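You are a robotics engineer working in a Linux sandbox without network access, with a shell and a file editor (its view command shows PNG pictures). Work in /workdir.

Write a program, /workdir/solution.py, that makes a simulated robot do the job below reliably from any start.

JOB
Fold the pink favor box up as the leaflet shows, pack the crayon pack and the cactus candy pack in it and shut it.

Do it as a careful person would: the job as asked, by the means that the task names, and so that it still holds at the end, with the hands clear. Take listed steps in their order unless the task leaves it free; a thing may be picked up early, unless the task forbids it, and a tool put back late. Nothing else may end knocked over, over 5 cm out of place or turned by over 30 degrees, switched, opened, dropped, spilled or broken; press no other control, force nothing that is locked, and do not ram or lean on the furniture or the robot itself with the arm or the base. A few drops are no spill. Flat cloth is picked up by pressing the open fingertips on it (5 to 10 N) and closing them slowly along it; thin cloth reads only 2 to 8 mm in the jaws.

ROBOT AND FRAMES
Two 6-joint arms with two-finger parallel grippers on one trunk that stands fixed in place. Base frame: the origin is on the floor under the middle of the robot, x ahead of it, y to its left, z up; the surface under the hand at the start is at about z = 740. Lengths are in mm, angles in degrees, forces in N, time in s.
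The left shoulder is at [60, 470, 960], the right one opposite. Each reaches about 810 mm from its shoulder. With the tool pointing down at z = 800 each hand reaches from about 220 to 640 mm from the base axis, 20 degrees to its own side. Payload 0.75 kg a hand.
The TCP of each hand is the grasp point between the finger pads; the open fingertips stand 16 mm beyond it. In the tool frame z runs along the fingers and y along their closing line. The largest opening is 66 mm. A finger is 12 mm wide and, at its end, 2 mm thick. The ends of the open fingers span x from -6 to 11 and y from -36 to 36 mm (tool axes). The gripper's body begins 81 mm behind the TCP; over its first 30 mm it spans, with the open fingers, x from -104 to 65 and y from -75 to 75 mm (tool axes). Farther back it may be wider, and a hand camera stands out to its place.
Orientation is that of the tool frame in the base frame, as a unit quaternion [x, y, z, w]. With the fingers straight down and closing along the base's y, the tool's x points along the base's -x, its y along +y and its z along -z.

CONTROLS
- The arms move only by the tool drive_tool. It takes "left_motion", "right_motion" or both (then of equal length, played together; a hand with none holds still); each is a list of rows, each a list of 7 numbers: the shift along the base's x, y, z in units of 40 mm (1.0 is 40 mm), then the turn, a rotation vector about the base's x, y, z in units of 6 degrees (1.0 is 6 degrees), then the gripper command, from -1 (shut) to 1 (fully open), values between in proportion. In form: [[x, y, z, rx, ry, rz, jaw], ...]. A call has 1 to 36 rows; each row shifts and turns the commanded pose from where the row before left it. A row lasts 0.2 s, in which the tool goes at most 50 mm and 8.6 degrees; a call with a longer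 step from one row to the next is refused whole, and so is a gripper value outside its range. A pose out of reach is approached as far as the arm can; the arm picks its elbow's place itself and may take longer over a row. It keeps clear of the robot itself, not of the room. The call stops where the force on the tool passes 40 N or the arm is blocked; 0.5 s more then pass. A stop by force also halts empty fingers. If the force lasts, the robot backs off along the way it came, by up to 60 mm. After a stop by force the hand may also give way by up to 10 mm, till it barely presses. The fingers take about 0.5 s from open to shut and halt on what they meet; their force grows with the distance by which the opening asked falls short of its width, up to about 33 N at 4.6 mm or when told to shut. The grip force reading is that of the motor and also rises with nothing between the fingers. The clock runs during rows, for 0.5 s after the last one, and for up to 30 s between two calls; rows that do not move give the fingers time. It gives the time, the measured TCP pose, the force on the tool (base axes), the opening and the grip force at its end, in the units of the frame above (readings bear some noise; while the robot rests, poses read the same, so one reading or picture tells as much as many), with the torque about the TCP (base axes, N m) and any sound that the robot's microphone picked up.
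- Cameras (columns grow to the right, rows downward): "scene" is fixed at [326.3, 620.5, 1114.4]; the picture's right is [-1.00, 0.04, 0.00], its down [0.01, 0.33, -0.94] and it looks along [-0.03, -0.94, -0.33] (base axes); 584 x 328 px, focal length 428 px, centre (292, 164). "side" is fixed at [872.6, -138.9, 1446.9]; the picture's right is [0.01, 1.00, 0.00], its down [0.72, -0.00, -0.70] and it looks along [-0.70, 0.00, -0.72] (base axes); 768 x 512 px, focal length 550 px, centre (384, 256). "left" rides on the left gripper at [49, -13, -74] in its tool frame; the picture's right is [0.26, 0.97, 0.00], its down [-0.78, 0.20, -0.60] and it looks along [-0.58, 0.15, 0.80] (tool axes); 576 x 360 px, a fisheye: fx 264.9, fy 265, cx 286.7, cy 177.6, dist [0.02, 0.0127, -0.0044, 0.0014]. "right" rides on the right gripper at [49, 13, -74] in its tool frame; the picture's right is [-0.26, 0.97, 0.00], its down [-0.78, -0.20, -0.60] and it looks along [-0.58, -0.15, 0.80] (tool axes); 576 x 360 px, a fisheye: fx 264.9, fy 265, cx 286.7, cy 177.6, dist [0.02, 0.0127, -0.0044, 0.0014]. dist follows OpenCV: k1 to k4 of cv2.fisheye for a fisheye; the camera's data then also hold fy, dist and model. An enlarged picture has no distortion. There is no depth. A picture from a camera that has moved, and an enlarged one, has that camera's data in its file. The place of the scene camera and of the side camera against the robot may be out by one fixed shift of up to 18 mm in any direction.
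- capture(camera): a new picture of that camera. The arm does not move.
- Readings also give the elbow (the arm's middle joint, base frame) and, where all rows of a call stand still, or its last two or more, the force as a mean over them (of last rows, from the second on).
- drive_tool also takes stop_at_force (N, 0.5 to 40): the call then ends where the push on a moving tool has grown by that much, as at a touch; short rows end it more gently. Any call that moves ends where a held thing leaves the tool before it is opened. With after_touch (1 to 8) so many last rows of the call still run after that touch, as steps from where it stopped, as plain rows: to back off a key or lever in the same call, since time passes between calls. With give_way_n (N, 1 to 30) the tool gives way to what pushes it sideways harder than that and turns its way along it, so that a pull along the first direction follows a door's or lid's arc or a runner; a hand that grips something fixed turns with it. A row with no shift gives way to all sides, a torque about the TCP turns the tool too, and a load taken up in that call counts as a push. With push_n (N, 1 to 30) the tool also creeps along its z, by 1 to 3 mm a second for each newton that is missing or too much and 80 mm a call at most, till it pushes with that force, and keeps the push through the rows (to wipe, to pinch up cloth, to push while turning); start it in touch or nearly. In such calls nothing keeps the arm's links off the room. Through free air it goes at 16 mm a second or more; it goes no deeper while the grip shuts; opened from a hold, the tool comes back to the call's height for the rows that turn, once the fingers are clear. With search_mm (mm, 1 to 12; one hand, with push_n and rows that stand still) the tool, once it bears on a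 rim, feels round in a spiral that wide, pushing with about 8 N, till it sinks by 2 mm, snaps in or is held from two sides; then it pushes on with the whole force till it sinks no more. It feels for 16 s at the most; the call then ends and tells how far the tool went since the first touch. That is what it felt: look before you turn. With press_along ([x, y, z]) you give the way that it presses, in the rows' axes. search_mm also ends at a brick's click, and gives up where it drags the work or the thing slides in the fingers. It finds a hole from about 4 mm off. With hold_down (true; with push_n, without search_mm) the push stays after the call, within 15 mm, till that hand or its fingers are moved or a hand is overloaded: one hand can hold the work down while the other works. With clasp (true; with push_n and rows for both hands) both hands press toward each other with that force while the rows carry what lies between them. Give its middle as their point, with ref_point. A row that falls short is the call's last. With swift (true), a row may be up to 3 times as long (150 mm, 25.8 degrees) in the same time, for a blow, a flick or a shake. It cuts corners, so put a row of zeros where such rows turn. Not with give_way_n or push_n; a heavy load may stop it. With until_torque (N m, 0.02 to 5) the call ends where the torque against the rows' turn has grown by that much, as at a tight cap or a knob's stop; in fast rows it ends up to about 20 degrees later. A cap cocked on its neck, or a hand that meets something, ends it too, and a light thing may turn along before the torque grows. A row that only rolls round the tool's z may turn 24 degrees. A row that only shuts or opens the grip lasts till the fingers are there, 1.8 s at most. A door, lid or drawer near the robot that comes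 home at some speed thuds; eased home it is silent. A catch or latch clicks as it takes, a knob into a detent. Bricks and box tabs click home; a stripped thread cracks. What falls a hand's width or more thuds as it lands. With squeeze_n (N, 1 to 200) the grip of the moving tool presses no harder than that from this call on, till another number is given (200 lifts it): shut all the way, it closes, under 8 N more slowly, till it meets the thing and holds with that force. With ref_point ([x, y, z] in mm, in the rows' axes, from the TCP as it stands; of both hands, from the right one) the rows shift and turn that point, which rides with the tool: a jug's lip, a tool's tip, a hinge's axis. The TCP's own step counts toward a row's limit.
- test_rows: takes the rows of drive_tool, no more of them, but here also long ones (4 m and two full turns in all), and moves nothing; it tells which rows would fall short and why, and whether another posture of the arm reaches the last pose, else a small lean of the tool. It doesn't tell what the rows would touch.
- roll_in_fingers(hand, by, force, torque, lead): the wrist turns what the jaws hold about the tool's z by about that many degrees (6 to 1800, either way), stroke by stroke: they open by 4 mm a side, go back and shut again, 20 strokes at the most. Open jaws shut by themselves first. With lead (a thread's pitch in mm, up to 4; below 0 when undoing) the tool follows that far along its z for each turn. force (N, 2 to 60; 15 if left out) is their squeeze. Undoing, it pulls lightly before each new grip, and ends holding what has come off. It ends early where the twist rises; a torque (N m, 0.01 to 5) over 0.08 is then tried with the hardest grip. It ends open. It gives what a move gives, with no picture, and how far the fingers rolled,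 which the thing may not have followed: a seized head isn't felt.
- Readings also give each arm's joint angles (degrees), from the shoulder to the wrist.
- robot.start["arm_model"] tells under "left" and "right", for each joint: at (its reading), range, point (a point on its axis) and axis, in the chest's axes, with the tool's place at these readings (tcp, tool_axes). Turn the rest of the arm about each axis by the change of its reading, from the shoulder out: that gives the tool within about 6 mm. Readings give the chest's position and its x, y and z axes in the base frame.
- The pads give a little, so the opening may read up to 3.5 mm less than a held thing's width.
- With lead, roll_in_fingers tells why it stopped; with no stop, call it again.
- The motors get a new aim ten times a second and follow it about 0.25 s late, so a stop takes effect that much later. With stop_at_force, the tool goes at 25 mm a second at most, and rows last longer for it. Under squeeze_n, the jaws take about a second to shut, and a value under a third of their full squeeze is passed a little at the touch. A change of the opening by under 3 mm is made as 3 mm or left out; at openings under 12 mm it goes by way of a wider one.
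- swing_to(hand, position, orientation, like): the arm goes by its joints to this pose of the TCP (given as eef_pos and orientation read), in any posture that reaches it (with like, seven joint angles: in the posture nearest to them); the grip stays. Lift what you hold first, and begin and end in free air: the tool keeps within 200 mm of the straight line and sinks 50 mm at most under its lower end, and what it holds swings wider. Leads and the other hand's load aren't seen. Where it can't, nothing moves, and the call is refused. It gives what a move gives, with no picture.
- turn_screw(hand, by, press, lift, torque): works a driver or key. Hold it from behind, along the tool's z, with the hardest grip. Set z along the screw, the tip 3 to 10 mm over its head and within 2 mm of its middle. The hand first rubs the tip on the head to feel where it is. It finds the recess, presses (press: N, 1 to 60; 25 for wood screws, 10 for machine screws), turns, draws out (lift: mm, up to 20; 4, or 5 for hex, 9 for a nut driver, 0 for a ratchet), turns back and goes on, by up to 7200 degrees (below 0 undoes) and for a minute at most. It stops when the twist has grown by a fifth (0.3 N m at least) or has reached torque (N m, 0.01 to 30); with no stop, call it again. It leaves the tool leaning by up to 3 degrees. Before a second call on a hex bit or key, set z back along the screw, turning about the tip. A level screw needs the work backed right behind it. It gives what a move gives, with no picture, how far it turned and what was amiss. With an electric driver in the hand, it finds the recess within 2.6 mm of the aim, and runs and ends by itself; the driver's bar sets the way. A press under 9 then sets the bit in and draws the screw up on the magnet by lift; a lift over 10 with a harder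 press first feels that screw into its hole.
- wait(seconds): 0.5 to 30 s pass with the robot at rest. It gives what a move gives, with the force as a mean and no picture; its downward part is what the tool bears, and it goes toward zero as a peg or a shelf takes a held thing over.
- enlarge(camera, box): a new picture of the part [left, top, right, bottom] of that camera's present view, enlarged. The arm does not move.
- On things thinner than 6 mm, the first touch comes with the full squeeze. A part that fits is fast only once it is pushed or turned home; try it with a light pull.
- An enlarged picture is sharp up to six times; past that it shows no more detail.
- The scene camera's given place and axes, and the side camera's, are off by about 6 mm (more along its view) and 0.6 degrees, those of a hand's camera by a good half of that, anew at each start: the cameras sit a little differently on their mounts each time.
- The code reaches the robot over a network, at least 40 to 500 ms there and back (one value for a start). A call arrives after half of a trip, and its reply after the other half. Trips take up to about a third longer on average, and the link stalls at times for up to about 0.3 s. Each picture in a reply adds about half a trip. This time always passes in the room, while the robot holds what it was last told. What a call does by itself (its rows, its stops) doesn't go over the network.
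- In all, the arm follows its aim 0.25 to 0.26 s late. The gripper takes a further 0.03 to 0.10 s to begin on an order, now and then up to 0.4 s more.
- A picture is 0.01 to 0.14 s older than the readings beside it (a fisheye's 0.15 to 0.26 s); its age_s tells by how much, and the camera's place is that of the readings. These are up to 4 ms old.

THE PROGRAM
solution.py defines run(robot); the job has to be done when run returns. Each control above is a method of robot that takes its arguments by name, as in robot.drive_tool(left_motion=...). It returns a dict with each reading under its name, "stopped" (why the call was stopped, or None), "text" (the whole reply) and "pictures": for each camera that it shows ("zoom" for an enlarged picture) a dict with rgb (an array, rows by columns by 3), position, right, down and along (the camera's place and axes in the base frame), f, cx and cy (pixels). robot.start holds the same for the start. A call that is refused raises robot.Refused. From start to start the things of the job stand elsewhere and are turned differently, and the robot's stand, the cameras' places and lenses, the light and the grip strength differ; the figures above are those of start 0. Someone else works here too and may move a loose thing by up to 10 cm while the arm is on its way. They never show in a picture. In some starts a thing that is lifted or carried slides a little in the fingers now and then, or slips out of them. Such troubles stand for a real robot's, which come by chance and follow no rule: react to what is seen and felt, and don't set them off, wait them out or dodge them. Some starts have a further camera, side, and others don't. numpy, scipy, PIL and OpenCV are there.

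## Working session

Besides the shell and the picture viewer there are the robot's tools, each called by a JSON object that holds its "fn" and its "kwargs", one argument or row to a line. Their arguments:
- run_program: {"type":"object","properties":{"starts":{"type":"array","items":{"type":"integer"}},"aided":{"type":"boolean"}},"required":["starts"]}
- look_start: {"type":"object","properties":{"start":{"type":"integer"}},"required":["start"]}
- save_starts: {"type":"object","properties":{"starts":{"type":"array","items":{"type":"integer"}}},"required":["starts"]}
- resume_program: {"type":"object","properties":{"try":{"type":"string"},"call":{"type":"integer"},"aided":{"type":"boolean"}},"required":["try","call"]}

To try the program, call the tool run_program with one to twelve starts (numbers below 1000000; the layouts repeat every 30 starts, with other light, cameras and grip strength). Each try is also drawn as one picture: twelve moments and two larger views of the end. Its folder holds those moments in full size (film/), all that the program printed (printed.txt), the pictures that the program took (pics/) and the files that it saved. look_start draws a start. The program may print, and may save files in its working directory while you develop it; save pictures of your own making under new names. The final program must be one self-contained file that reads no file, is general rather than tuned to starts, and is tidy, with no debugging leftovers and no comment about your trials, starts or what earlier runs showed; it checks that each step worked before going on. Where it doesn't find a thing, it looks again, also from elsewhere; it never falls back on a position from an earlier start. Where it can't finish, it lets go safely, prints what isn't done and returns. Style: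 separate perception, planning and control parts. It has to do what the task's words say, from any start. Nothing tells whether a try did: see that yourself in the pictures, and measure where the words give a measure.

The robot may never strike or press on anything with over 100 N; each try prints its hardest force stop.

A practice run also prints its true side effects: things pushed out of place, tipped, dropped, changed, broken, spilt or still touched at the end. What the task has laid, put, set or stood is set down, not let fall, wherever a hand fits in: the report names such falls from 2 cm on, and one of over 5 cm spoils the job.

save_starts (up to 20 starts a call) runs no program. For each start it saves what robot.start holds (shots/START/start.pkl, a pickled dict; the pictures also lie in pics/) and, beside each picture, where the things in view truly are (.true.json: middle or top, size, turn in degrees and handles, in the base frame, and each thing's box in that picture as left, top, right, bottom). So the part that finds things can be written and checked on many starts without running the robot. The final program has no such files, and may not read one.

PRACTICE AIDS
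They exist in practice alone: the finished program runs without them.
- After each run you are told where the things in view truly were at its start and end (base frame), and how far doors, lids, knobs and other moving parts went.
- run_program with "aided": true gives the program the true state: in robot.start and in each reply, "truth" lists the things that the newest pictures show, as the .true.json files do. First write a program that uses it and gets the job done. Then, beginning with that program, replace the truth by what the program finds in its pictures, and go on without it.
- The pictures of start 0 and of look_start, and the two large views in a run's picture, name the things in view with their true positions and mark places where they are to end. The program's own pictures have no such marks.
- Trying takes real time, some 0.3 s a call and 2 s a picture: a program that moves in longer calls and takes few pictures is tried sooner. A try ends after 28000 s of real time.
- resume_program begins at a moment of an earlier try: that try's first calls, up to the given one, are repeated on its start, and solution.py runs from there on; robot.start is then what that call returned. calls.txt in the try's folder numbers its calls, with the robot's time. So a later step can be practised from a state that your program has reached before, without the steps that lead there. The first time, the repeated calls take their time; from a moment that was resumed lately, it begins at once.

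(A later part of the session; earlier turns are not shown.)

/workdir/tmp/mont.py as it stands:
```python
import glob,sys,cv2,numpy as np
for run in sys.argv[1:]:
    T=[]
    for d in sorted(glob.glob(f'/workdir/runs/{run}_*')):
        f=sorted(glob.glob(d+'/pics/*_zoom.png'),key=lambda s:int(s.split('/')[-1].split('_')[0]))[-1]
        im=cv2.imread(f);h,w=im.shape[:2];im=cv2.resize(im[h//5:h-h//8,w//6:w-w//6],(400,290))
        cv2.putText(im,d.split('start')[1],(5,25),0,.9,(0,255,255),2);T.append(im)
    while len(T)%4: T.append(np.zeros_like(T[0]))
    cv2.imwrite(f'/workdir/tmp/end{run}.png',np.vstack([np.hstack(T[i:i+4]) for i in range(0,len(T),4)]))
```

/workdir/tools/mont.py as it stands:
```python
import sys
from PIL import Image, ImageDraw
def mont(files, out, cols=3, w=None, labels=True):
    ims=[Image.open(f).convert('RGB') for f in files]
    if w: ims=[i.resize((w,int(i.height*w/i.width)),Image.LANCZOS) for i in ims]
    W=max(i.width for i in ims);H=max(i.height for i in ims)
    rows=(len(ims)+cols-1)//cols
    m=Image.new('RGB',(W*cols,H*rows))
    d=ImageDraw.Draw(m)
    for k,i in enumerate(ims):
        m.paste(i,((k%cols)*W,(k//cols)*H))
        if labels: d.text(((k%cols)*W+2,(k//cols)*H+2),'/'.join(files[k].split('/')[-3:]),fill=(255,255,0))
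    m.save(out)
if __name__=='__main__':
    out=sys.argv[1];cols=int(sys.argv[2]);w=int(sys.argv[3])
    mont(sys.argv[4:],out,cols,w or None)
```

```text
truly, parts that move: pink favor box left back ear turns from 90 (shut) to 0 (open) degrees: 0 at the start, 0 to 172 on the way, 89.5 at the end; pink favor box left outer wall turns from 90 (shut) to 0 (open) degrees: -0 at the start, -0 to 90.5 on the way, 89.5 at the end; pink favor box left wall top turns from 90 (shut) to 0 (open) degrees: 0 at the start, 0 to 98 on the way, 92.8 at the end; pink favor box left inner wall turns from 90 (shut) to 0 (open) degrees: 0 at the start, 0 to 111.2 on the way, 86.5 at the end; pink favor box right inner wall turns from 90 (shut) to 0 (open) degrees: 0 at the start, -0.1 to 110.6 on the way, 85.6 at the end; pink favor box right wall top turns from 90 (shut) to 0 (open) degrees: 0 at the start, 0 to 98.6 on the way, 93.6 at the end; pink favor box left lid wing turns from 90 (shut) to 0 (open) degrees: 0 at the start, 0 to 172 on the way, 103.3 at the end; pink favor box right outer wall turns from 90 (shut) to 0 (open) degrees: -0 at the start, -0 to 90.7 on the way, 89.5 at the end

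start 4802: the program ran to its end; ended at 844 s after 465 calls; force stops 0; side effects: none; picture: runs/108_start4802/film.png
truly, at the start (base frame, mm): pink favor box middle [374.0, -34.0, 741.0], turned -56.0 degrees; crayon pack middle [342.0, 319.0, 749.0], turned 99.0 degrees; pink favor box inside top [377.0, -32.0, 743.0], turned -56.0 degrees; cactus candy pack middle [314.0, -283.0, 750.0], turned 107.0 degrees; pink favor box left back ear middle [382.0, 103.0, 741.0], turned to 0.0 degrees (shut 90.0, open 0.0); pink favor box left lid wing middle [459.0, 140.0, 741.0], turned to 0.0 degrees (shut 90.0, open 0.0); pink favor box left wall top middle [292.0, 88.0, 741.0], turned to 0.0 degrees (shut 90.0, open 0.0); pink favor box left inner wall middle [275.0, 113.0, 741.0], turned to 0.0 degrees (shut 90.0, open 0.0); pink favor box left outer wall middle [309.0, 62.0, 741.0], turned to -0.0 degrees (shut 90.0, open 0.0); pink favor box back wall middle [444.0, 13.0, 741.0], turned to -0.0 degrees (shut 90.0, open 0.0); pink favor box lid middle [512.0, 59.0, 741.0], turned to -0.0 degrees (shut 90.0, open 0.0); pink favor box right front ear middle [367.0, -171.0, 741.0], turned to -0.0 degrees (shut 90.0, open 0.0); pink favor box right wall top middle [456.0, -156.0, 741.0], turned to 0.0 degrees (shut 90.0, open 0.0); pink favor box right outer wall middle [439.0, -130.0, 741.0], turned to -0.0 degrees (shut 90.0, open 0.0); pink favor box tuck flap middle [578.0, 103.0, 741.0], turned to -0.0 degrees (shut 90.0, open 0.0); pink favor box right inner wall middle [473.0, -181.0, 741.0], turned to 0.0 degrees (shut 90.0, open 0.0)
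truly, at the end (base frame, mm): pink favor box middle [384.0, -2.0, 741.0], turned -86.0 degrees; crayon pack middle [380.0, 31.0, 752.0], turned 4.0 degrees; pink favor box inside top [388.0, -2.0, 743.0], turned -86.0 degrees; cactus candy pack middle [387.0, -31.0, 753.0], turned -177.0 degrees; pink favor box left wall top middle [378.0, 83.0, 796.0], turned to 92.1 degrees (shut 90.0, open 0.0); pink favor box right wall top middle [390.0, -87.0, 796.0], turned to 93.5 degrees (shut 90.0, open 0.0); pink favor box left outer wall middle [378.0, 86.0, 769.0], turned to 89.5 degrees (shut 90.0, open 0.0); pink favor box right outer wall middle [390.0, -90.0, 769.0], turned to 89.5 degrees (shut 90.0, open 0.0); pink favor box right front ear middle [358.0, -89.0, 768.0], turned to 89.5 degrees (shut 90.0, open 0.0); pink favor box left inner wall middle [378.0, 79.0, 769.0], turned to 87.2 degrees (shut 90.0, open 0.0); pink favor box right inner wall middle [389.0, -83.0, 769.0], turned to 85.7 degrees (shut 90.0, open 0.0); pink favor box left back ear middle [409.0, 85.0, 767.0], turned to 89.5 degrees (shut 90.0, open 0.0); pink favor box left front ear middle [346.0, 81.0, 768.0], turned to 89.5 degrees (shut 90.0, open 0.0); pink favor box right lid wing middle [389.0, -74.0, 775.0], turned to 103.3 degrees (shut 90.0, open 0.0); pink favor box left lid wing middle [379.0, 70.0, 775.0], turned to 103.3 degrees (shut 90.0, open 0.0); pink favor box right back ear middle [421.0, -85.0, 767.0], turned to 89.5 degrees (shut 90.0, open 0.0)
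truly, parts that move: pink favor box left back ear turns from 90 (shut) to 0 (open) degrees: 0 at the start, 0 to 172 on the way, 89.5 at the end; pink favor box left lid wing turns from 90 (shut) to 0 (open) degrees: 0 at the start, -0.5 to 172 on the way, 103.3 at the end; pink favor box left wall top turns from 90 (shut) to 0 (open) degrees: 0 at the start, 0 to 97.5 on the way, 92.1 at the end; pink favor box left inner wall turns from 90 (shut) to 0 (open) degrees: 0 at the start, 0 to 111 on the way, 87.2 at the end; pink favor box left outer wall turns from 90 (shut) to 0 (open) degrees: -0 at the start, -0 to 90.6 on the way, 89.5 at the end; pink favor box back wall turns from 90 (shut) to 0 (open) degrees: -0 at the start, -0 to 93.9 on the way, 91.2 at the end; pink favor box lid turns from 90 (shut) to 0 (open) degrees: -0 at the start, -3.1 to 91.2 on the way, 91.2 at the end; pink favor box right front ear turns from 90 (shut) to 0 (open) degrees: -0 at the start, -38.8 to 172 on the way, 89.5 at the end

start 4803: the program ran to its end; ended at 686 s after 426 calls; force stops 0; side effects: none; picture: runs/108_start4803/film.png
truly, at the start (base frame, mm): pink favor box middle [248.0, -17.0, 741.0], turned -118.0 degrees; crayon pack middle [398.0, 280.0, 749.0], turned -63.0 degrees; pink favor box inside top [252.0, -19.0, 743.0], turned -118.0 degrees; cactus candy pack middle [372.0, -267.0, 750.0], turned -132.0 degrees; pink favor box left wall top middle [317.0, 112.0, 741.0], turned to 0.0 degrees (shut 90.0, open 0.0); pink favor box left inner wall middle [331.0, 139.0, 741.0], turned to 0.0 degrees (shut 90.0, open 0.0); pink favor box left outer wall middle [303.0, 85.0, 741.0], turned to -0.0 degrees (shut 90.0, open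 0.0); pink favor box left back ear middle [373.0, 41.0, 741.0], turned to 0.0 degrees (shut 90.0, open 0.0); pink favor box left front ear middle [227.0, 119.0, 741.0], turned to -0.0 degrees (shut 90.0, open 0.0); pink favor box left lid wing middle [442.0, -10.0, 741.0], turned to 0.0 degrees (shut 90.0, open 0.0); pink favor box back wall middle [322.0, -57.0, 741.0], turned to -0.0 degrees (shut 90.0, open 0.0); pink favor box front wall middle [174.0, 22.0, 741.0], turned to 0.0 degrees (shut 90.0, open 0.0); pink favor box right back ear middle [269.0, -153.0, 741.0], turned to 0.0 degrees (shut 90.0, open 0.0); pink favor box right outer wall middle [194.0, -120.0, 741.0], turned to -0.0 degrees (shut 90.0, open 0.0); pink favor box lid middle [395.0, -95.0, 741.0], turned to -0.0 degrees (shut 90.0, open 0.0); pink favor box right wall top middle [179.0, -147.0, 741.0], turned to 0.0 degrees (shut 90.0, open 0.0)
truly, at the end (base frame, mm): pink favor box middle [378.0, -4.0, 741.0], turned -87.0 degrees; crayon pack middle [378.0, 27.0, 752.0], turned 3.0 degrees; pink favor box inside top [382.0, -4.0, 743.0], turned -87.0 degrees; cactus candy pack middle [385.0, -31.0, 753.0], turned -177.0 degrees; pink favor box left wall top middle [373.0, 81.0, 797.0], turned to 89.9 degrees (shut 90.0, open 0.0); pink favor box right wall top middle [383.0, -89.0, 796.0], turned to 93.7 degrees (shut 90.0, open 0.0); pink favor box right outer wall middle [383.0, -93.0, 769.0], turned to 89.5 degrees (shut 90.0, open 0.0); pink favor box left outer wall middle [373.0, 84.0, 769.0], turned to 89.5 degrees (shut 90.0, open 0.0); pink favor box right front ear middle [351.0, -91.0, 768.0], turned to 89.5 degrees (shut 90.0, open 0.0); pink favor box left inner wall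 middle [374.0, 77.0, 770.0], turned to 89.3 degrees (shut 90.0, open 0.0); pink favor box right inner wall middle [383.0, -85.0, 769.0], turned to 85.5 degrees (shut 90.0, open 0.0); pink favor box left front ear middle [341.0, 79.0, 768.0], turned to 89.5 degrees (shut 90.0, open 0.0); pink favor box left back ear middle [405.0, 83.0, 767.0], turned to 89.5 degrees (shut 90.0, open 0.0); pink favor box right lid wing middle [382.0, -76.0, 775.0], turned to 103.3 degrees (shut 90.0, open 0.0); pink favor box left lid wing middle [374.0, 68.0, 775.0], turned to 103.3 degrees (shut 90.0, open 0.0); pink favor box right back ear middle [414.0, -87.0, 767.0], turned to 89.5 degrees (shut 90.0, open 0.0)
truly, parts that move: pink favor box left wall top turns from 90 (shut) to 0 (open) degrees: 0 at the start, 0 to 97.9 on the way, 89.9 at the end; pink favor box left inner wall turns from 90 (shut) to 0 (open) degrees: 0 at the start, 0 to 110.6 on the way, 89.3 at the end; pink favor box left outer wall turns from 90 (shut) to 0 (open) degrees: -0 at the start, -0 to 90.5 on the way, 89.5 at the end; pink favor box left back ear turns from 90 (shut) to 0 (open) degrees: 0 at the start, 0 to 170.7 on the way, 89.5 at the end; pink favor box left front ear turns from 90 (shut) to 0 (open) degrees: -0 at the start, -25.3 to 172 on the way, 89.5 at the end; pink favor box left lid wing turns from 90 (shut) to 0 (open) degrees: 0 at the start, 0 to 172 on the way, 103.3 at the end; pink favor box back wall turns from 90 (shut) to 0 (open) degrees: -0 at the start, -0 to 95.2 on the way, 91.3 at the end; pink favor box front wall turns from 90 (shut) to 0 (open) degrees: 0 at the start, 0 to 145.4 on the way, 89.2 at the end

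start 4804: the program ran to its end; ended at 679 s after 393 calls; force stops 0; side effects: none; picture: runs/108_start4804/film.png
truly, at the start (base frame, mm): pink favor box middle [334.0, -37.0, 741.0], turned -116.0 degrees; crayon pack middle [536.0, 320.0, 749.0], turned -110.0 degrees; pink favor box inside top [337.0, -38.0, 743.0], turned -116.0 degrees; cactus candy pack middle [477.0, -335.0, 750.0], turned 61.0 degrees; pink favor box left front ear middle [306.0, 98.0, 741.0], turned to -0.0 degrees (shut 90.0, open 0.0); pink favor box left wall top middle [397.0, 96.0, 741.0], turned to 0.0 degrees (shut 90.0, open 0.0); pink favor box left inner wall middle [410.0, 123.0, 741.0], turned to 0.0 degrees (shut 90.0, open 0.0); pink favor box left outer wall middle [384.0, 68.0, 741.0], turned to -0.0 degrees (shut 90.0, open 0.0); pink favor box right back ear middle [361.0, -171.0, 741.0], turned to 0.0 degrees (shut 90.0, open 0.0); pink favor box right lid wing middle [443.0, -197.0, 741.0], turned to 0.0 degrees (shut 90.0, open 0.0); pink favor box right wall top middle [270.0, -169.0, 741.0], turned to 0.0 degrees (shut 90.0, open 0.0); pink favor box right outer wall middle [283.0, -141.0, 741.0], turned to -0.0 degrees (shut 90.0, open 0.0); pink favor box right inner wall middle [257.0, -196.0, 741.0], turned to 0.0 degrees (shut 90.0, open 0.0); pink favor box front wall middle [258.0, -1.0, 741.0], turned to 0.0 degrees (shut 90.0, open 0.0); pink favor box back wall middle [409.0, -73.0, 741.0], turned to -0.0 degrees (shut 90.0, open 0.0); pink favor box left back ear middle [456.0, 27.0, 741.0], turned to 0.0 degrees (shut 90.0, open 0.0)
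truly, at the end (base frame, mm): pink favor box middle [380.0, -7.0, 741.0], turned -91.0 degrees; crayon pack middle [384.0, 23.0, 752.0], turned 177.0 degrees; pink favor box inside top [384.0, -7.0, 743.0], turned -91.0 degrees; cactus candy pack middle [380.0, -36.0, 753.0], turned -2.0 degrees; pink favor box left wall top middle [383.0, 78.0, 796.0], turned to 92.2 degrees (shut 90.0, open 0.0); pink favor box right wall top middle [378.0, -93.0, 796.0], turned to 93.6 degrees (shut 90.0, open 0.0); pink favor box left outer wall middle [383.0, 81.0, 769.0], turned to 89.5 degrees (shut 90.0, open 0.0); pink favor box right outer wall middle [378.0, -96.0, 769.0], turned to 89.5 degrees (shut 90.0, open 0.0); pink favor box left front ear middle [351.0, 79.0, 768.0], turned to 89.5 degrees (shut 90.0, open 0.0); pink favor box left inner wall middle [383.0, 74.0, 769.0], turned to 87.0 degrees (shut 90.0, open 0.0); pink favor box right inner wall middle [378.0, -89.0, 769.0], turned to 85.7 degrees (shut 90.0, open 0.0); pink favor box right front ear middle [346.0, -92.0, 768.0], turned to 89.5 degrees (shut 90.0, open 0.0); pink favor box left lid wing middle [382.0, 65.0, 775.0], turned to 103.3 degrees (shut 90.0, open 0.0); pink favor box right back ear middle [409.0, -93.0, 767.0], turned to 89.5 degrees (shut 90.0, open 0.0); pink favor box right lid wing middle [379.0, -80.0, 775.0], turned to 103.3 degrees (shut 90.0, open 0.0); pink favor box left back ear middle [414.0, 77.0, 767.0], turned to 89.5 degrees (shut 90.0, open 0.0)
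truly, parts that move: pink favor box left front ear turns from 90 (shut) to 0 (open) degrees: -0 at the start, -27.9 to 172 on the way, 89.5 at the end; pink favor box left wall top turns from 90 (shut) to 0 (open) degrees: 0 at the start, 0 to 98 on the way, 92.2 at the end; pink favor box left inner wall turns from 90 (shut) to 0 (open) degrees: 0 at the start, 0 to 110.8 on the way, 87 at the end; pink favor box left outer wall turns from 90 (shut) to 0 (open) degrees: -0 at the start, -0 to 90.5 on the way, 89.5 at the end; pink favor box right back ear turns from 90 (shut) to 0 (open) degrees: 0 at the start, 0 to 172 on the way, 89.5 at the end; pink favor box right lid wing turns from 90 (shut) to 0 (open) degrees: 0 at the start, 0 to 172 on the way, 103.3 at the end; pink favor box right wall top turns from 90 (shut) to 0 (open) degrees: 0 at the start, 0 to 98.4 on the way, 93.6 at the end; pink favor box right outer wall turns from 90 (shut) to 0 (open) degrees: -0 at the start, -0 to 90.7 on the way, 89.5 at the end

start 4805: the program ran to its end; ended at 841 s after 410 calls; force stops 0; side effects: none; picture: runs/108_start4805/film.png
truly, at the start (base frame, mm): pink favor box middle [315.0, -22.0, 741.0], turned -70.0 degrees; crayon pack middle [328.0, 336.0, 749.0], turned 74.0 degrees; pink favor box inside top [319.0, -21.0, 743.0], turned -70.0 degrees; cactus candy pack middle [297.0, -321.0, 750.0], turned 71.0 degrees; pink favor box left back ear middle [355.0, 109.0, 741.0], turned to 0.0 degrees (shut 90.0, open 0.0); pink favor box left lid wing middle [439.0, 126.0, 741.0], turned to 0.0 degrees (shut 90.0, open 0.0); pink favor box left wall top middle [265.0, 115.0, 741.0], turned to 0.0 degrees (shut 90.0,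 open 0.0); pink favor box left outer wall middle [275.0, 86.0, 741.0], turned to -0.0 degrees (shut 90.0, open 0.0); pink favor box right inner wall middle [376.0, -189.0, 741.0], turned to 0.0 degrees (shut 90.0, open 0.0); pink favor box left inner wall middle [254.0, 144.0, 741.0], turned to 0.0 degrees (shut 90.0, open 0.0); pink favor box right wall top middle [366.0, -160.0, 741.0], turned to 0.0 degrees (shut 90.0, open 0.0); pink favor box lid middle [471.0, 35.0, 741.0], turned to -0.0 degrees (shut 90.0, open 0.0); pink favor box back wall middle [394.0, 6.0, 741.0], turned to -0.0 degrees (shut 90.0, open 0.0); pink favor box right outer wall middle [355.0, -131.0, 741.0], turned to -0.0 degrees (shut 90.0, open 0.0); pink favor box right back ear middle [430.0, -97.0, 741.0], turned to 0.0 degrees (shut 90.0, open 0.0); pink favor box right front ear middle [275.0, -154.0, 741.0], turned to -0.0 degrees (shut 90.0, open 0.0)
truly, at the end (base frame, mm): pink favor box middle [371.0, -5.0, 741.0], turned -91.0 degrees; crayon pack middle [373.0, 29.0, 752.0], turned -2.0 degrees; pink favor box inside top [375.0, -5.0, 743.0], turned -91.0 degrees; cactus candy pack middle [369.0, -34.0, 753.0], turned 0.0 degrees; pink favor box left wall top middle [372.0, 80.0, 796.0], turned to 91.9 degrees (shut 90.0, open 0.0); pink favor box right wall top middle [370.0, -90.0, 796.0], turned to 93.6 degrees (shut 90.0, open 0.0); pink favor box left outer wall middle [372.0, 84.0, 769.0], turned to 89.5 degrees (shut 90.0, open 0.0); pink favor box right outer wall middle [370.0, -93.0, 769.0], turned to 89.5 degrees (shut 90.0, open 0.0); pink favor box left front ear middle [340.0, 81.0, 768.0], turned to 89.5 degrees (shut 90.0, open 0.0); pink favor box right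 front ear middle [338.0, -90.0, 768.0], turned to 89.5 degrees (shut 90.0, open 0.0); pink favor box left inner wall middle [372.0, 77.0, 769.0], turned to 87.3 degrees (shut 90.0, open 0.0); pink favor box right inner wall middle [370.0, -86.0, 769.0], turned to 85.7 degrees (shut 90.0, open 0.0); pink favor box left lid wing middle [372.0, 68.0, 775.0], turned to 103.3 degrees (shut 90.0, open 0.0); pink favor box right lid wing middle [370.0, -77.0, 775.0], turned to 103.3 degrees (shut 90.0, open 0.0); pink favor box right back ear middle [401.0, -90.0, 767.0], turned to 89.5 degrees (shut 90.0, open 0.0); pink favor box left back ear middle [403.0, 80.0, 767.0], turned to 89.5 degrees (shut 90.0, open 0.0)
truly, parts that move: pink favor box left back ear turns from 90 (shut) to 0 (open) degrees: 0 at the start, 0 to 171.5 on the way, 89.5 at the end; pink favor box left lid wing turns from 90 (shut) to 0 (open) degrees: 0 at the start, 0 to 172 on the way, 103.3 at the end; pink favor box left wall top turns from 90 (shut) to 0 (open) degrees: 0 at the start, 0 to 98 on the way, 91.9 at the end; pink favor box left outer wall turns from 90 (shut) to 0 (open) degrees: -0 at the start, -0 to 90.5 on the way, 89.5 at the end; pink favor box right inner wall turns from 90 (shut) to 0 (open) degrees: 0 at the start, 0 to 110.6 on the way, 85.7 at the end; pink favor box left inner wall turns from 90 (shut) to 0 (open) degrees: 0 at the start, 0 to 109.3 on the way, 87.3 at the end; pink favor box right wall top turns from 90 (shut) to 0 (open) degrees: 0 at the start, 0 to 98.6 on the way, 93.6 at the end; pink favor box lid turns from 90 (shut) to 0 (open) degrees: -0 at the start, -2.6 to 91.3 on the way, 91.3 at the end
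```

```bash
cd /workdir && cmp solution.py tmp/solution107.py && echo same; for d in runs/108_*; do echo "$d: $(wc -c < $d/printed.txt) $(cat $d/printed.txt | head -3)"; done; python3 tmp/mont.py 108; ls runs/108_start3623; head -5 runs/108_start3623/calls.txt | cut -c1-300; for s in 3623 3629 4800; do echo == $s; grep -n -i "stop" runs/108_start$s/calls.txt | grep -v stop_at_force | cut -c1-300 | head; done
```

```text
same
runs/108_start3623: 0 
runs/108_start3625: 0 
runs/108_start3626: 0 
runs/108_start3627: 0 
runs/108_start3628: 0 
runs/108_start3629: 0 
runs/108_start4800: 0 
runs/108_start4801: 0 
runs/108_start4802: 0 
runs/108_start4803: 0 
runs/108_start4804: 0 
runs/108_start4805: 0 
calls.txt
film
film.png
pics
printed.txt
solution.py
1 0.2 s capture
2 0.6 s capture
3 4.7 s drive_tool
4 5.0 s capture
5 5.4 s capture
== 3623
== 3629
== 4800
```

View /workdir/tmp/end108.png

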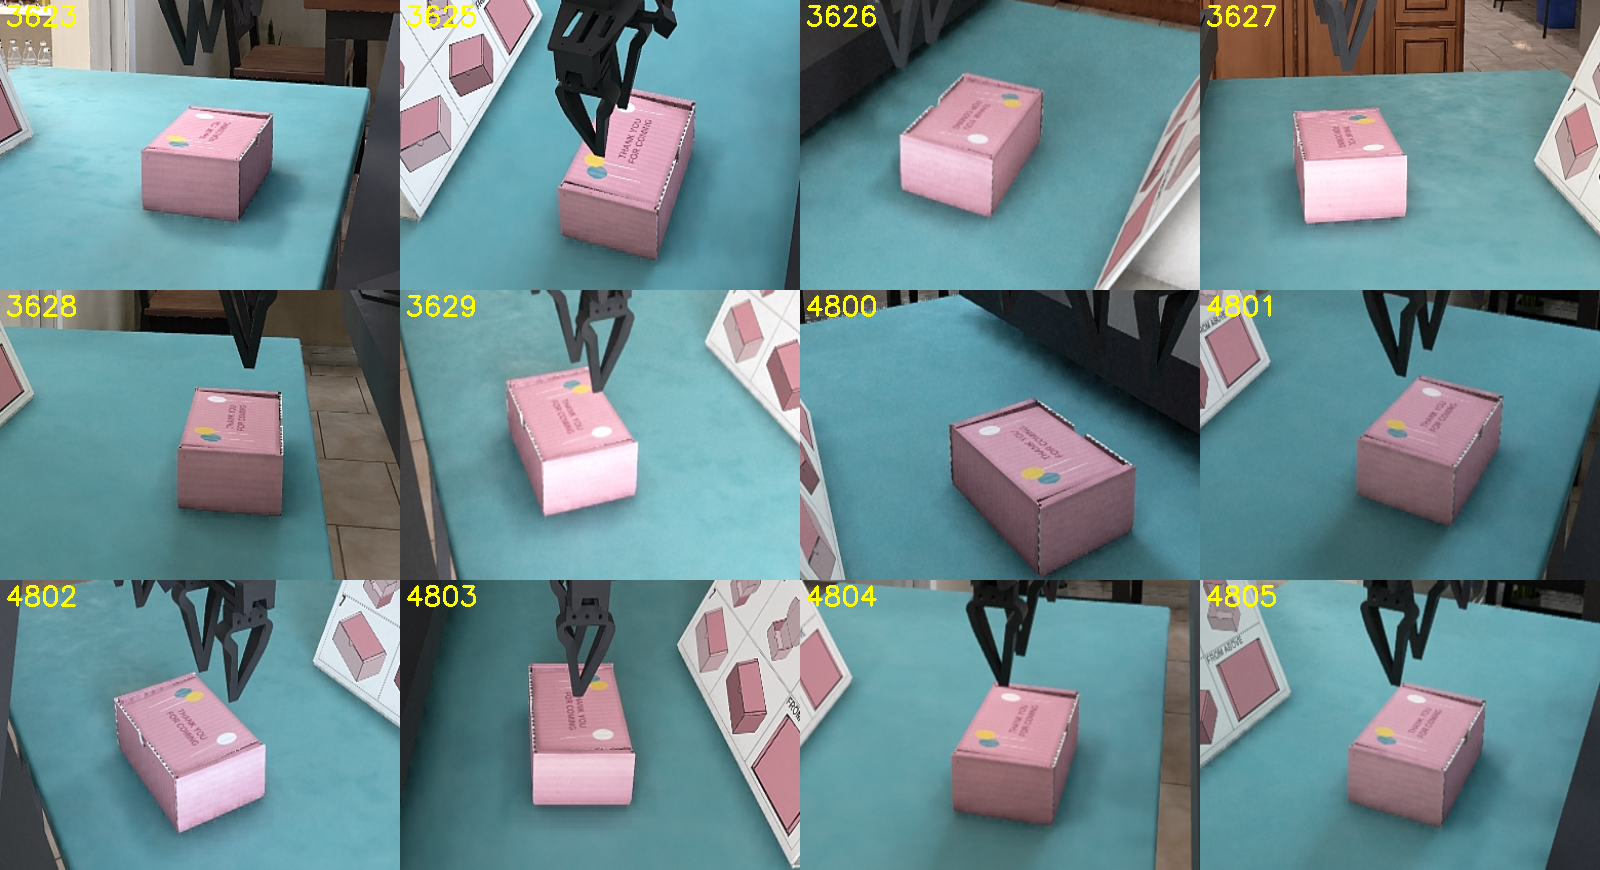

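```bash
cd /workdir && cat tools/build.py; ls src tools; wc -l src/*; cat src/c_control.py
```

```text
# build.py final | build.py dev [last_step] [max_setbacks] [checkpoint.pkl]
import sys,glob,base64,zlib
src=''.join(open(f).read() for f in sorted(glob.glob('/workdir/src/*.py')))
if sys.argv[1]=='dev':
    a=sys.argv[2:]+[None]*3
    src+=open('/workdir/tools/dev.py').read()+f'LAST={a[0] or 99}\nMAXSET={a[1] or 99}\n'
    src+='BLOB='+(f'pickle.loads(zlib.decompress(base64.b64decode({base64.b64encode(zlib.compress(open(a[2],"rb").read()))!r})))' if a[2] else 'None')+'\n'
compile(src,'s','exec');open('/workdir/solution.py','w').write(src)
src:
a_geometry.py
b_perception.py
c_control.py
d_planning.py

tools:
build.py
dev.py
dry.py
dry2.py
dry_extra.py
ed.py
edge.py
edge2.py
fin.py
geo.py
last.sh
ld.py
lg.sh
lights.py
lights2.py
lights3.py
mk.py
mont.py
moved.py
opt.py
packev.py
packpics.py
packshow.py
show.py
sm.sh
st.py
tr.py
wing.sh
  197 src/a_geometry.py
  460 src/b_perception.py
  273 src/c_control.py
  866 src/d_planning.py
 1796 total


# =============================================================================
# Control
# =============================================================================

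class Setback(Exception):
    """A step did not go as planned."""


class Key:
    """A waypoint for the middle of a hand's fingertips. What is left out stays as it is.

    `force` is a push to be kept up, `rows` a fixed duration; with `swing` the
    wrist turns by its joints and not by the shortest way.
    """

    def __init__(self, hand, position=None, axes=None, opening=None, speed=150, force=None, rows=None, swing=False):
        self.hand, self.position, self.axes, self.opening, self.force = hand, position, axes, opening, force
        self.speed, self.rows, self.swing = speed, rows, swing


class Arm:
    """Turns true fingertip poses into rows, making up for the joints' errors, friction and softness."""

    STIFFNESS = np.array([120, 330, 300, 30, 55, 20.0])  # N m per radian
    WORTH_TRIMMING = np.array([0.07, 0.07, 0.1, 0.4, 0.25, 0.6])

    def __init__(self, hand, reply, tracker):
        self.hand, self.tracker = hand, tracker
        self.sent_opening, self.pressing = OPEN, False
        self.heading = np.zeros(6)
        # How far the command leads the reading: friction and sag of each joint, and an offset of the pose.
        self.lag = np.r_[0.15, 0.9, 0.5, 0.15, 0.2, 0.15, 0, -0.07, 0, 0, 0, 0, np.zeros(6)]
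        self.lag_covariance = np.diag(np.r_[0.1, 0.25, 0.2, 0.1, 0.1, 0.1, 0, 0.04, 0.06, 0.3, 0.3, 0, [0] * 6] ** 2)
        self.read(reply)
        self.restart()

    def read(self, reply):
        tool = Rotation.from_quat(reply[self.hand + "_orientation"]).as_matrix()
        self.joints = arm_joints(self.hand, reply[self.hand + "_eef_pos"] + TIP * tool[:, 2], tool,
                                 np.delete(reply[self.hand + "_joint angles"], 2))
        self.width = reply[self.hand + "_grip_width"]
        self.load = np.linalg.norm(reply[self.hand + "_contact_force"])

    def restart(self):
        """Take the measured pose as the commanded one, as the robot does after a stop."""
        self.sent = self._tcp(self.joints)
        self.stay()
        self.lag[12:], self.lag_covariance[12:], self.lag_covariance[:, 12:] = 0, 0, 0
        self.lag_covariance[12:, 12:] = np.diag([12, 12, 25, 0.4, 0.4, 0.4])

    def stay(self):
        """Drop the rows that were not sent and aim at where the hand is."""
        self.command, self.opening, self.target = self.sent, self.sent_opening, self.joints
        self.force, self.residue = np.zeros(3), np.zeros(6)

    def confirm(self, rows):
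        """Note the rows that the robot has played."""
        for row in np.array(rows):
            self.sent, self.sent_opening = self._advance(self.sent, row), (row[6] + 1) * OPEN / 2

    @staticmethod
    def _advance(pose, row):
        return pose[0] + 40 * row[:3], rotation(6 * row[3:6]) @ pose[1]

    def _tcp(self, joints):
        tip, tool = arm_chain(self.hand, joints)[:2]
        return tip - TIP * tool[:, 2], tool

    def _error(self, joints):
        return self.tracker.joint_error(self.hand, joints, self.heading)

    def aim(self):
        """Where the fingertips are meant to be, and the tool's axes there."""
        return arm_chain(self.hand, self.target + self._error(self.target))[:2]

    def pose(self):
        """Where the fingertips truly are, and the tool's axes there."""
        return arm_chain(self.hand, self.joints + self._error(self.joints))[:2]

    def miss(self):
        return self.pose()[0] - self.aim()[0]

    def _swing(self, start, tool, end, end_tool):
        """Tool axes along a straight way on which the wrist's joints turn evenly."""
        first, last = arm_joints(self.hand, start, tool), arm_joints(self.hand, end, end_tool)
        count = int(np.abs(last - first).max() / 15) + 1
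        for share in np.arange(1, count + 1) / count:
            joints = first + (last - first) * share
            for _ in range(4):
                tip, _, axes, places = arm_chain(self.hand, joints)
                slope = np.cross(axes[:3], tip - places[:3])
                miss = start + (end - start) * share - tip
                joints[:3] += np.degrees(np.linalg.solve(slope @ slope.T + 400 * np.eye(3), slope @ miss))
            yield share, arm_chain(self.hand, joints)[1]

    def path(self, keys):
        """One pose for each row of a smooth way through the keys."""
        position, tool = self.aim()
        times, values, tools = [0.0], [np.r_[position, self.opening, self.force]], [tool]
        for key in keys:
            start, end = values[-1], values[-1].copy()
            for part, value in ((slice(0, 3), key.position), (3, key.opening), (slice(4, 7), key.force)):
                if value is not None:
                    end[part] = value
            end_tool = tools[-1] if key.axes is None else key.axes
            turns = list(self._swing(start[:3], tools[-1], end[:3], end_tool)) if key.swing else [(1, end_tool)]
            for share, tool in turns:
                step = start + (end - start) * share - values[-1]
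                times.append(times[-1] + (key.rows or max(
                    0.02, np.linalg.norm(step[:3]) / (0.2 * key.speed), abs(step[3]) / 20,
                    np.linalg.norm(step[4:]) / 14, np.linalg.norm(rotation_vector(tool @ tools[-1].T)) / 7)))
                values.append(values[-1] + step)
                tools.append(tool)
        pace = np.ones(int(np.ceil(times[-1] + 2.6)))
        pace[0], pace[-3:] = 0.5, (0.55, 0.27, 0.08)
        poses = []
        for time in np.cumsum(pace) / pace.sum() * times[-1]:
            i = min(np.searchsorted(times, time), len(times) - 1) - 1
            share = (time - times[i]) / (times[i + 1] - times[i])
            poses.append((values[i] + (values[i + 1] - values[i]) * share,
                          rotation(rotation_vector(tools[i + 1] @ tools[i].T) * share) @ tools[i]))
        return poses

    def row(self, values, tool):
        """The row that leads to the next pose of a path."""
        joints = arm_joints(self.hand, values[:3], tool, self.target)
        nearly = joints - self._error(self.target)
        step = joints - self._error(nearly) - self.target
        self.heading = np.clip(self.heading + step / 0.15, -1, 1)
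        self.residue *= np.exp(-np.abs(step).max() / 12)
        self.target, self.opening, self.force = joints - self._error(nearly), values[3], values[4:]
        self.pressing = self.force.any()
        tip, _, axes, places = arm_chain(self.hand, joints)
        flex = np.degrees(np.cross(axes, tip - places) @ self.force / 1000 / self.STIFFNESS)
        lead = self.lag[:6] * self.heading + self.lag[6:12] * gravity_torque(self.hand, joints) + self.residue
        position, tool = self._tcp(np.clip(self.target + lead + flex, JOINT_LOW + 2, JOINT_HIGH - 2))
        shift = np.round((position + self.lag[12:15] - self.command[0]) / 40, 2)
        turn = np.round(rotation_vector(rotation(self.lag[15:]) @ tool @ self.command[1].T) / 6, 2)
        row = np.r_[shift, turn, np.clip(2 * self.opening / OPEN - 1, -1, 1)]
        self.command = self._advance(self.command, row)
        return row

    def learn(self):
        """Update the lag from where the arm has come to rest in free air."""
        position, tool = self._tcp(self.joints)
        axes, places = arm_chain(self.hand, self.joints)[2:]
        slope = np.r_[np.radians(np.cross(axes, position - places)).T, axes.T]
        lead = np.r_[self.command[0] - position, rotation_vector(self.command[1] @ tool.T)]
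        design = np.c_[slope * self.heading, slope * gravity_torque(self.hand, self.joints), np.eye(6)]
        noise = slope @ np.diag(np.square([0.15, 0.4, 0.3, 0.6, 0.6, 0.6])) @ slope.T + 0.05 * np.eye(6)
        cross = self.lag_covariance @ design.T
        gain = cross @ np.linalg.inv(design @ cross + noise)
        self.lag += gain @ (lead - design @ self.lag)
        self.lag_covariance -= gain @ cross.T
        self.residue = np.linalg.solve(slope.T @ slope + 0.01 * np.eye(6), slope.T @ (lead - design @ self.lag))

    def trim(self):
        """Turn round the joints that have gone too far."""
        miss = self.target - self.joints
        back = (np.abs(miss) > self.WORTH_TRIMMING) & (np.sign(miss) != self.heading)
        self.heading[back], self.residue[back] = np.sign(miss[back]), 0


class Driver:
    """Moves both arms and takes pictures."""

    ROWS_PER_CALL = 36
    # Card has slid in the jaws, or a hand has come to the edge of the margin round the base.
    HARMLESS = r"held thing|body; short by 1?\d\.\d mm"

    def __init__(self, robot, tracker):
        self.robot = robot
        self.arms = {hand: Arm(hand, robot.start, tracker) for hand in SIDE}
        self.scene = Picture("scene", robot.start["pictures"]["scene"])
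        self.heard = ""

    def _rows(self, paths):
        """Rows along the paths, and for each row the number of its pose."""
        rows, numbers = {hand: [] for hand in paths}, []
        for i in range(max(map(len, paths.values()))):
            step = {hand: self.arms[hand].row(*path[min(i, len(path) - 1)]) for hand, path in paths.items()}
            parts = 1 + int(max(max(np.linalg.norm(r[:3]) / 1.2, np.linalg.norm(r[3:6]) / 1.39) for r in step.values()))
            numbers += [i] * parts
            for hand, row in step.items():
                for part in np.diff(np.round(np.linspace(np.zeros(6), row[:6], parts + 1), 2), axis=0):
                    rows[hand].append(np.round(np.r_[part, row[6]], 2).tolist())
        return rows, numbers

    def _send(self, rows, options):
        """Play one call's rows; returns how many were played, and why not all of them."""
        try:
            reply = self.robot.drive_tool(**{hand + "_motion": rows[hand] for hand in rows}, **options)
        except self.robot.Refused as refusal:
            return 0, f"a move was refused: {refusal}"
        self.heard += str(reply.get("heard") or "")
        short = {hand: f"{name} in {reply[name]}"
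                 for hand in SIDE for name in reply if f"{hand} hand out of reach" in name}
        reason = reply["stopped"] or "; ".join(short.values())
        last = re.search(r"row (\d+)", reason)
        played = int(last.group(1)) if last else self.ROWS_PER_CALL
        for hand, arm in self.arms.items():
            arm.read(reply)
            arm.confirm(rows.get(hand, [])[:played])
            if reply["stopped"] or hand in short:
                arm.restart()
        return played, reason

    def _play(self, paths, options, stops=3):
        """Follow the paths, and take them up again after a few stops that do no harm."""
        rows, numbers = self._rows(paths)
        holds = {hand: arm.path([Key(hand)]) for hand, arm in self.arms.items() if hand not in paths}
        for first in range(0, len(numbers), self.ROWS_PER_CALL):
            played, reason = self._send({hand: rows[hand][first:][:self.ROWS_PER_CALL] for hand in rows}, options)
            if reason:
                for hand in paths:
                    self.arms[hand].stay()
                if not stops:
                    raise Setback(reason)
                done = numbers[min(first + played, len(numbers)) - 1]
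                rest = {**holds, **{hand: path[done + 1:] + 3 * path[-1:] for hand, path in paths.items()}}
                if not re.search(self.HARMLESS, reason):
                    self._play(self._ease(rest, reason), options, stops - 1)
                self._play(rest, options, stops - 1)
                return

    def _ease(self, paths, reason):
        """Lighten the push of an overloaded hand, and return gentle ways back to the paths."""
        pushing = [hand for hand in SIDE if f"({hand} hand): the force" in reason and paths[hand][0][0][4:].any()]
        if not pushing:
            raise Setback(reason)
        for hand in pushing:
            paths[hand] = [(np.r_[values[:4], 0.7 * values[4:]], tool) for values, tool in paths[hand]]
        return {hand: self.arms[hand].path([Key(hand, values[:3], tool, speed=60), Key(hand, force=values[4:])])
                for hand, ((values, tool), *_) in paths.items()}

    def move(self, *keys, free=False, exact=False, **options):
        """Move the hands through their keys. With `free` they end in free air; `exact` then trims the miss."""
        hands = [hand for hand in SIDE if any(key.hand == hand for key in keys)]
        self._play({hand: self.arms[hand].path([key for key in keys if key.hand == hand]) for hand in hands}, options)
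        for hand in hands if free or exact else []:
            self.arms[hand].learn()
        off = [hand for hand in hands if exact and np.linalg.norm(self.arms[hand].miss()) > 2]
        if off:
            for hand in off:
                self.arms[hand].trim()
            self.move(*map(Key, off))

    def press(self, hands, force, height=2 * HALF_CARD):
        """Lower the fingertips onto a level surface and keep pressing on it."""
        arms, keys = [self.arms[hand] for hand in hands], []
        for arm in arms:
            position, tool = arm.aim()
            position[2] = TABLE + height + abs(tool[2, 1]) * arm.opening / 2 + 5 * abs(tool[2, 0])
            keys += [Key(arm.hand, position, speed=50), Key(arm.hand, rows=1), Key(arm.hand, force=-force * UP)]
        self.move(*keys)
        keys = [Key(arm.hand, arm.aim()[0] + arm.miss() * UP, speed=50) for arm in arms if arm.miss()[2] < -3]
        if keys:
            self.move(*keys)

    def picture(self, hand, data=None):
        arm = self.arms[hand]
        return Picture(hand, data or self.robot.capture(camera=hand)["pictures"][hand],
                       (arm.joints.copy(), arm.heading.copy()))

    def scene_picture(self, point, radius):
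        """The scene camera's view of what lies within `radius` of a point."""
        ray = (point - self.scene.position) @ self.scene.axes
        middle, half = self.scene.pixels(ray[None])[0], radius * self.scene.focal * (1, 0.7) / ray[2]
        size = np.array(self.scene.table.shape[::-1])
        box = np.r_[np.clip(middle - half, 0, size - 40), np.clip(middle + half, 40, size)]
        return Picture("scene", self.robot.enlarge(camera="scene", box=box.astype(int).tolist())["pictures"]["zoom"])
```

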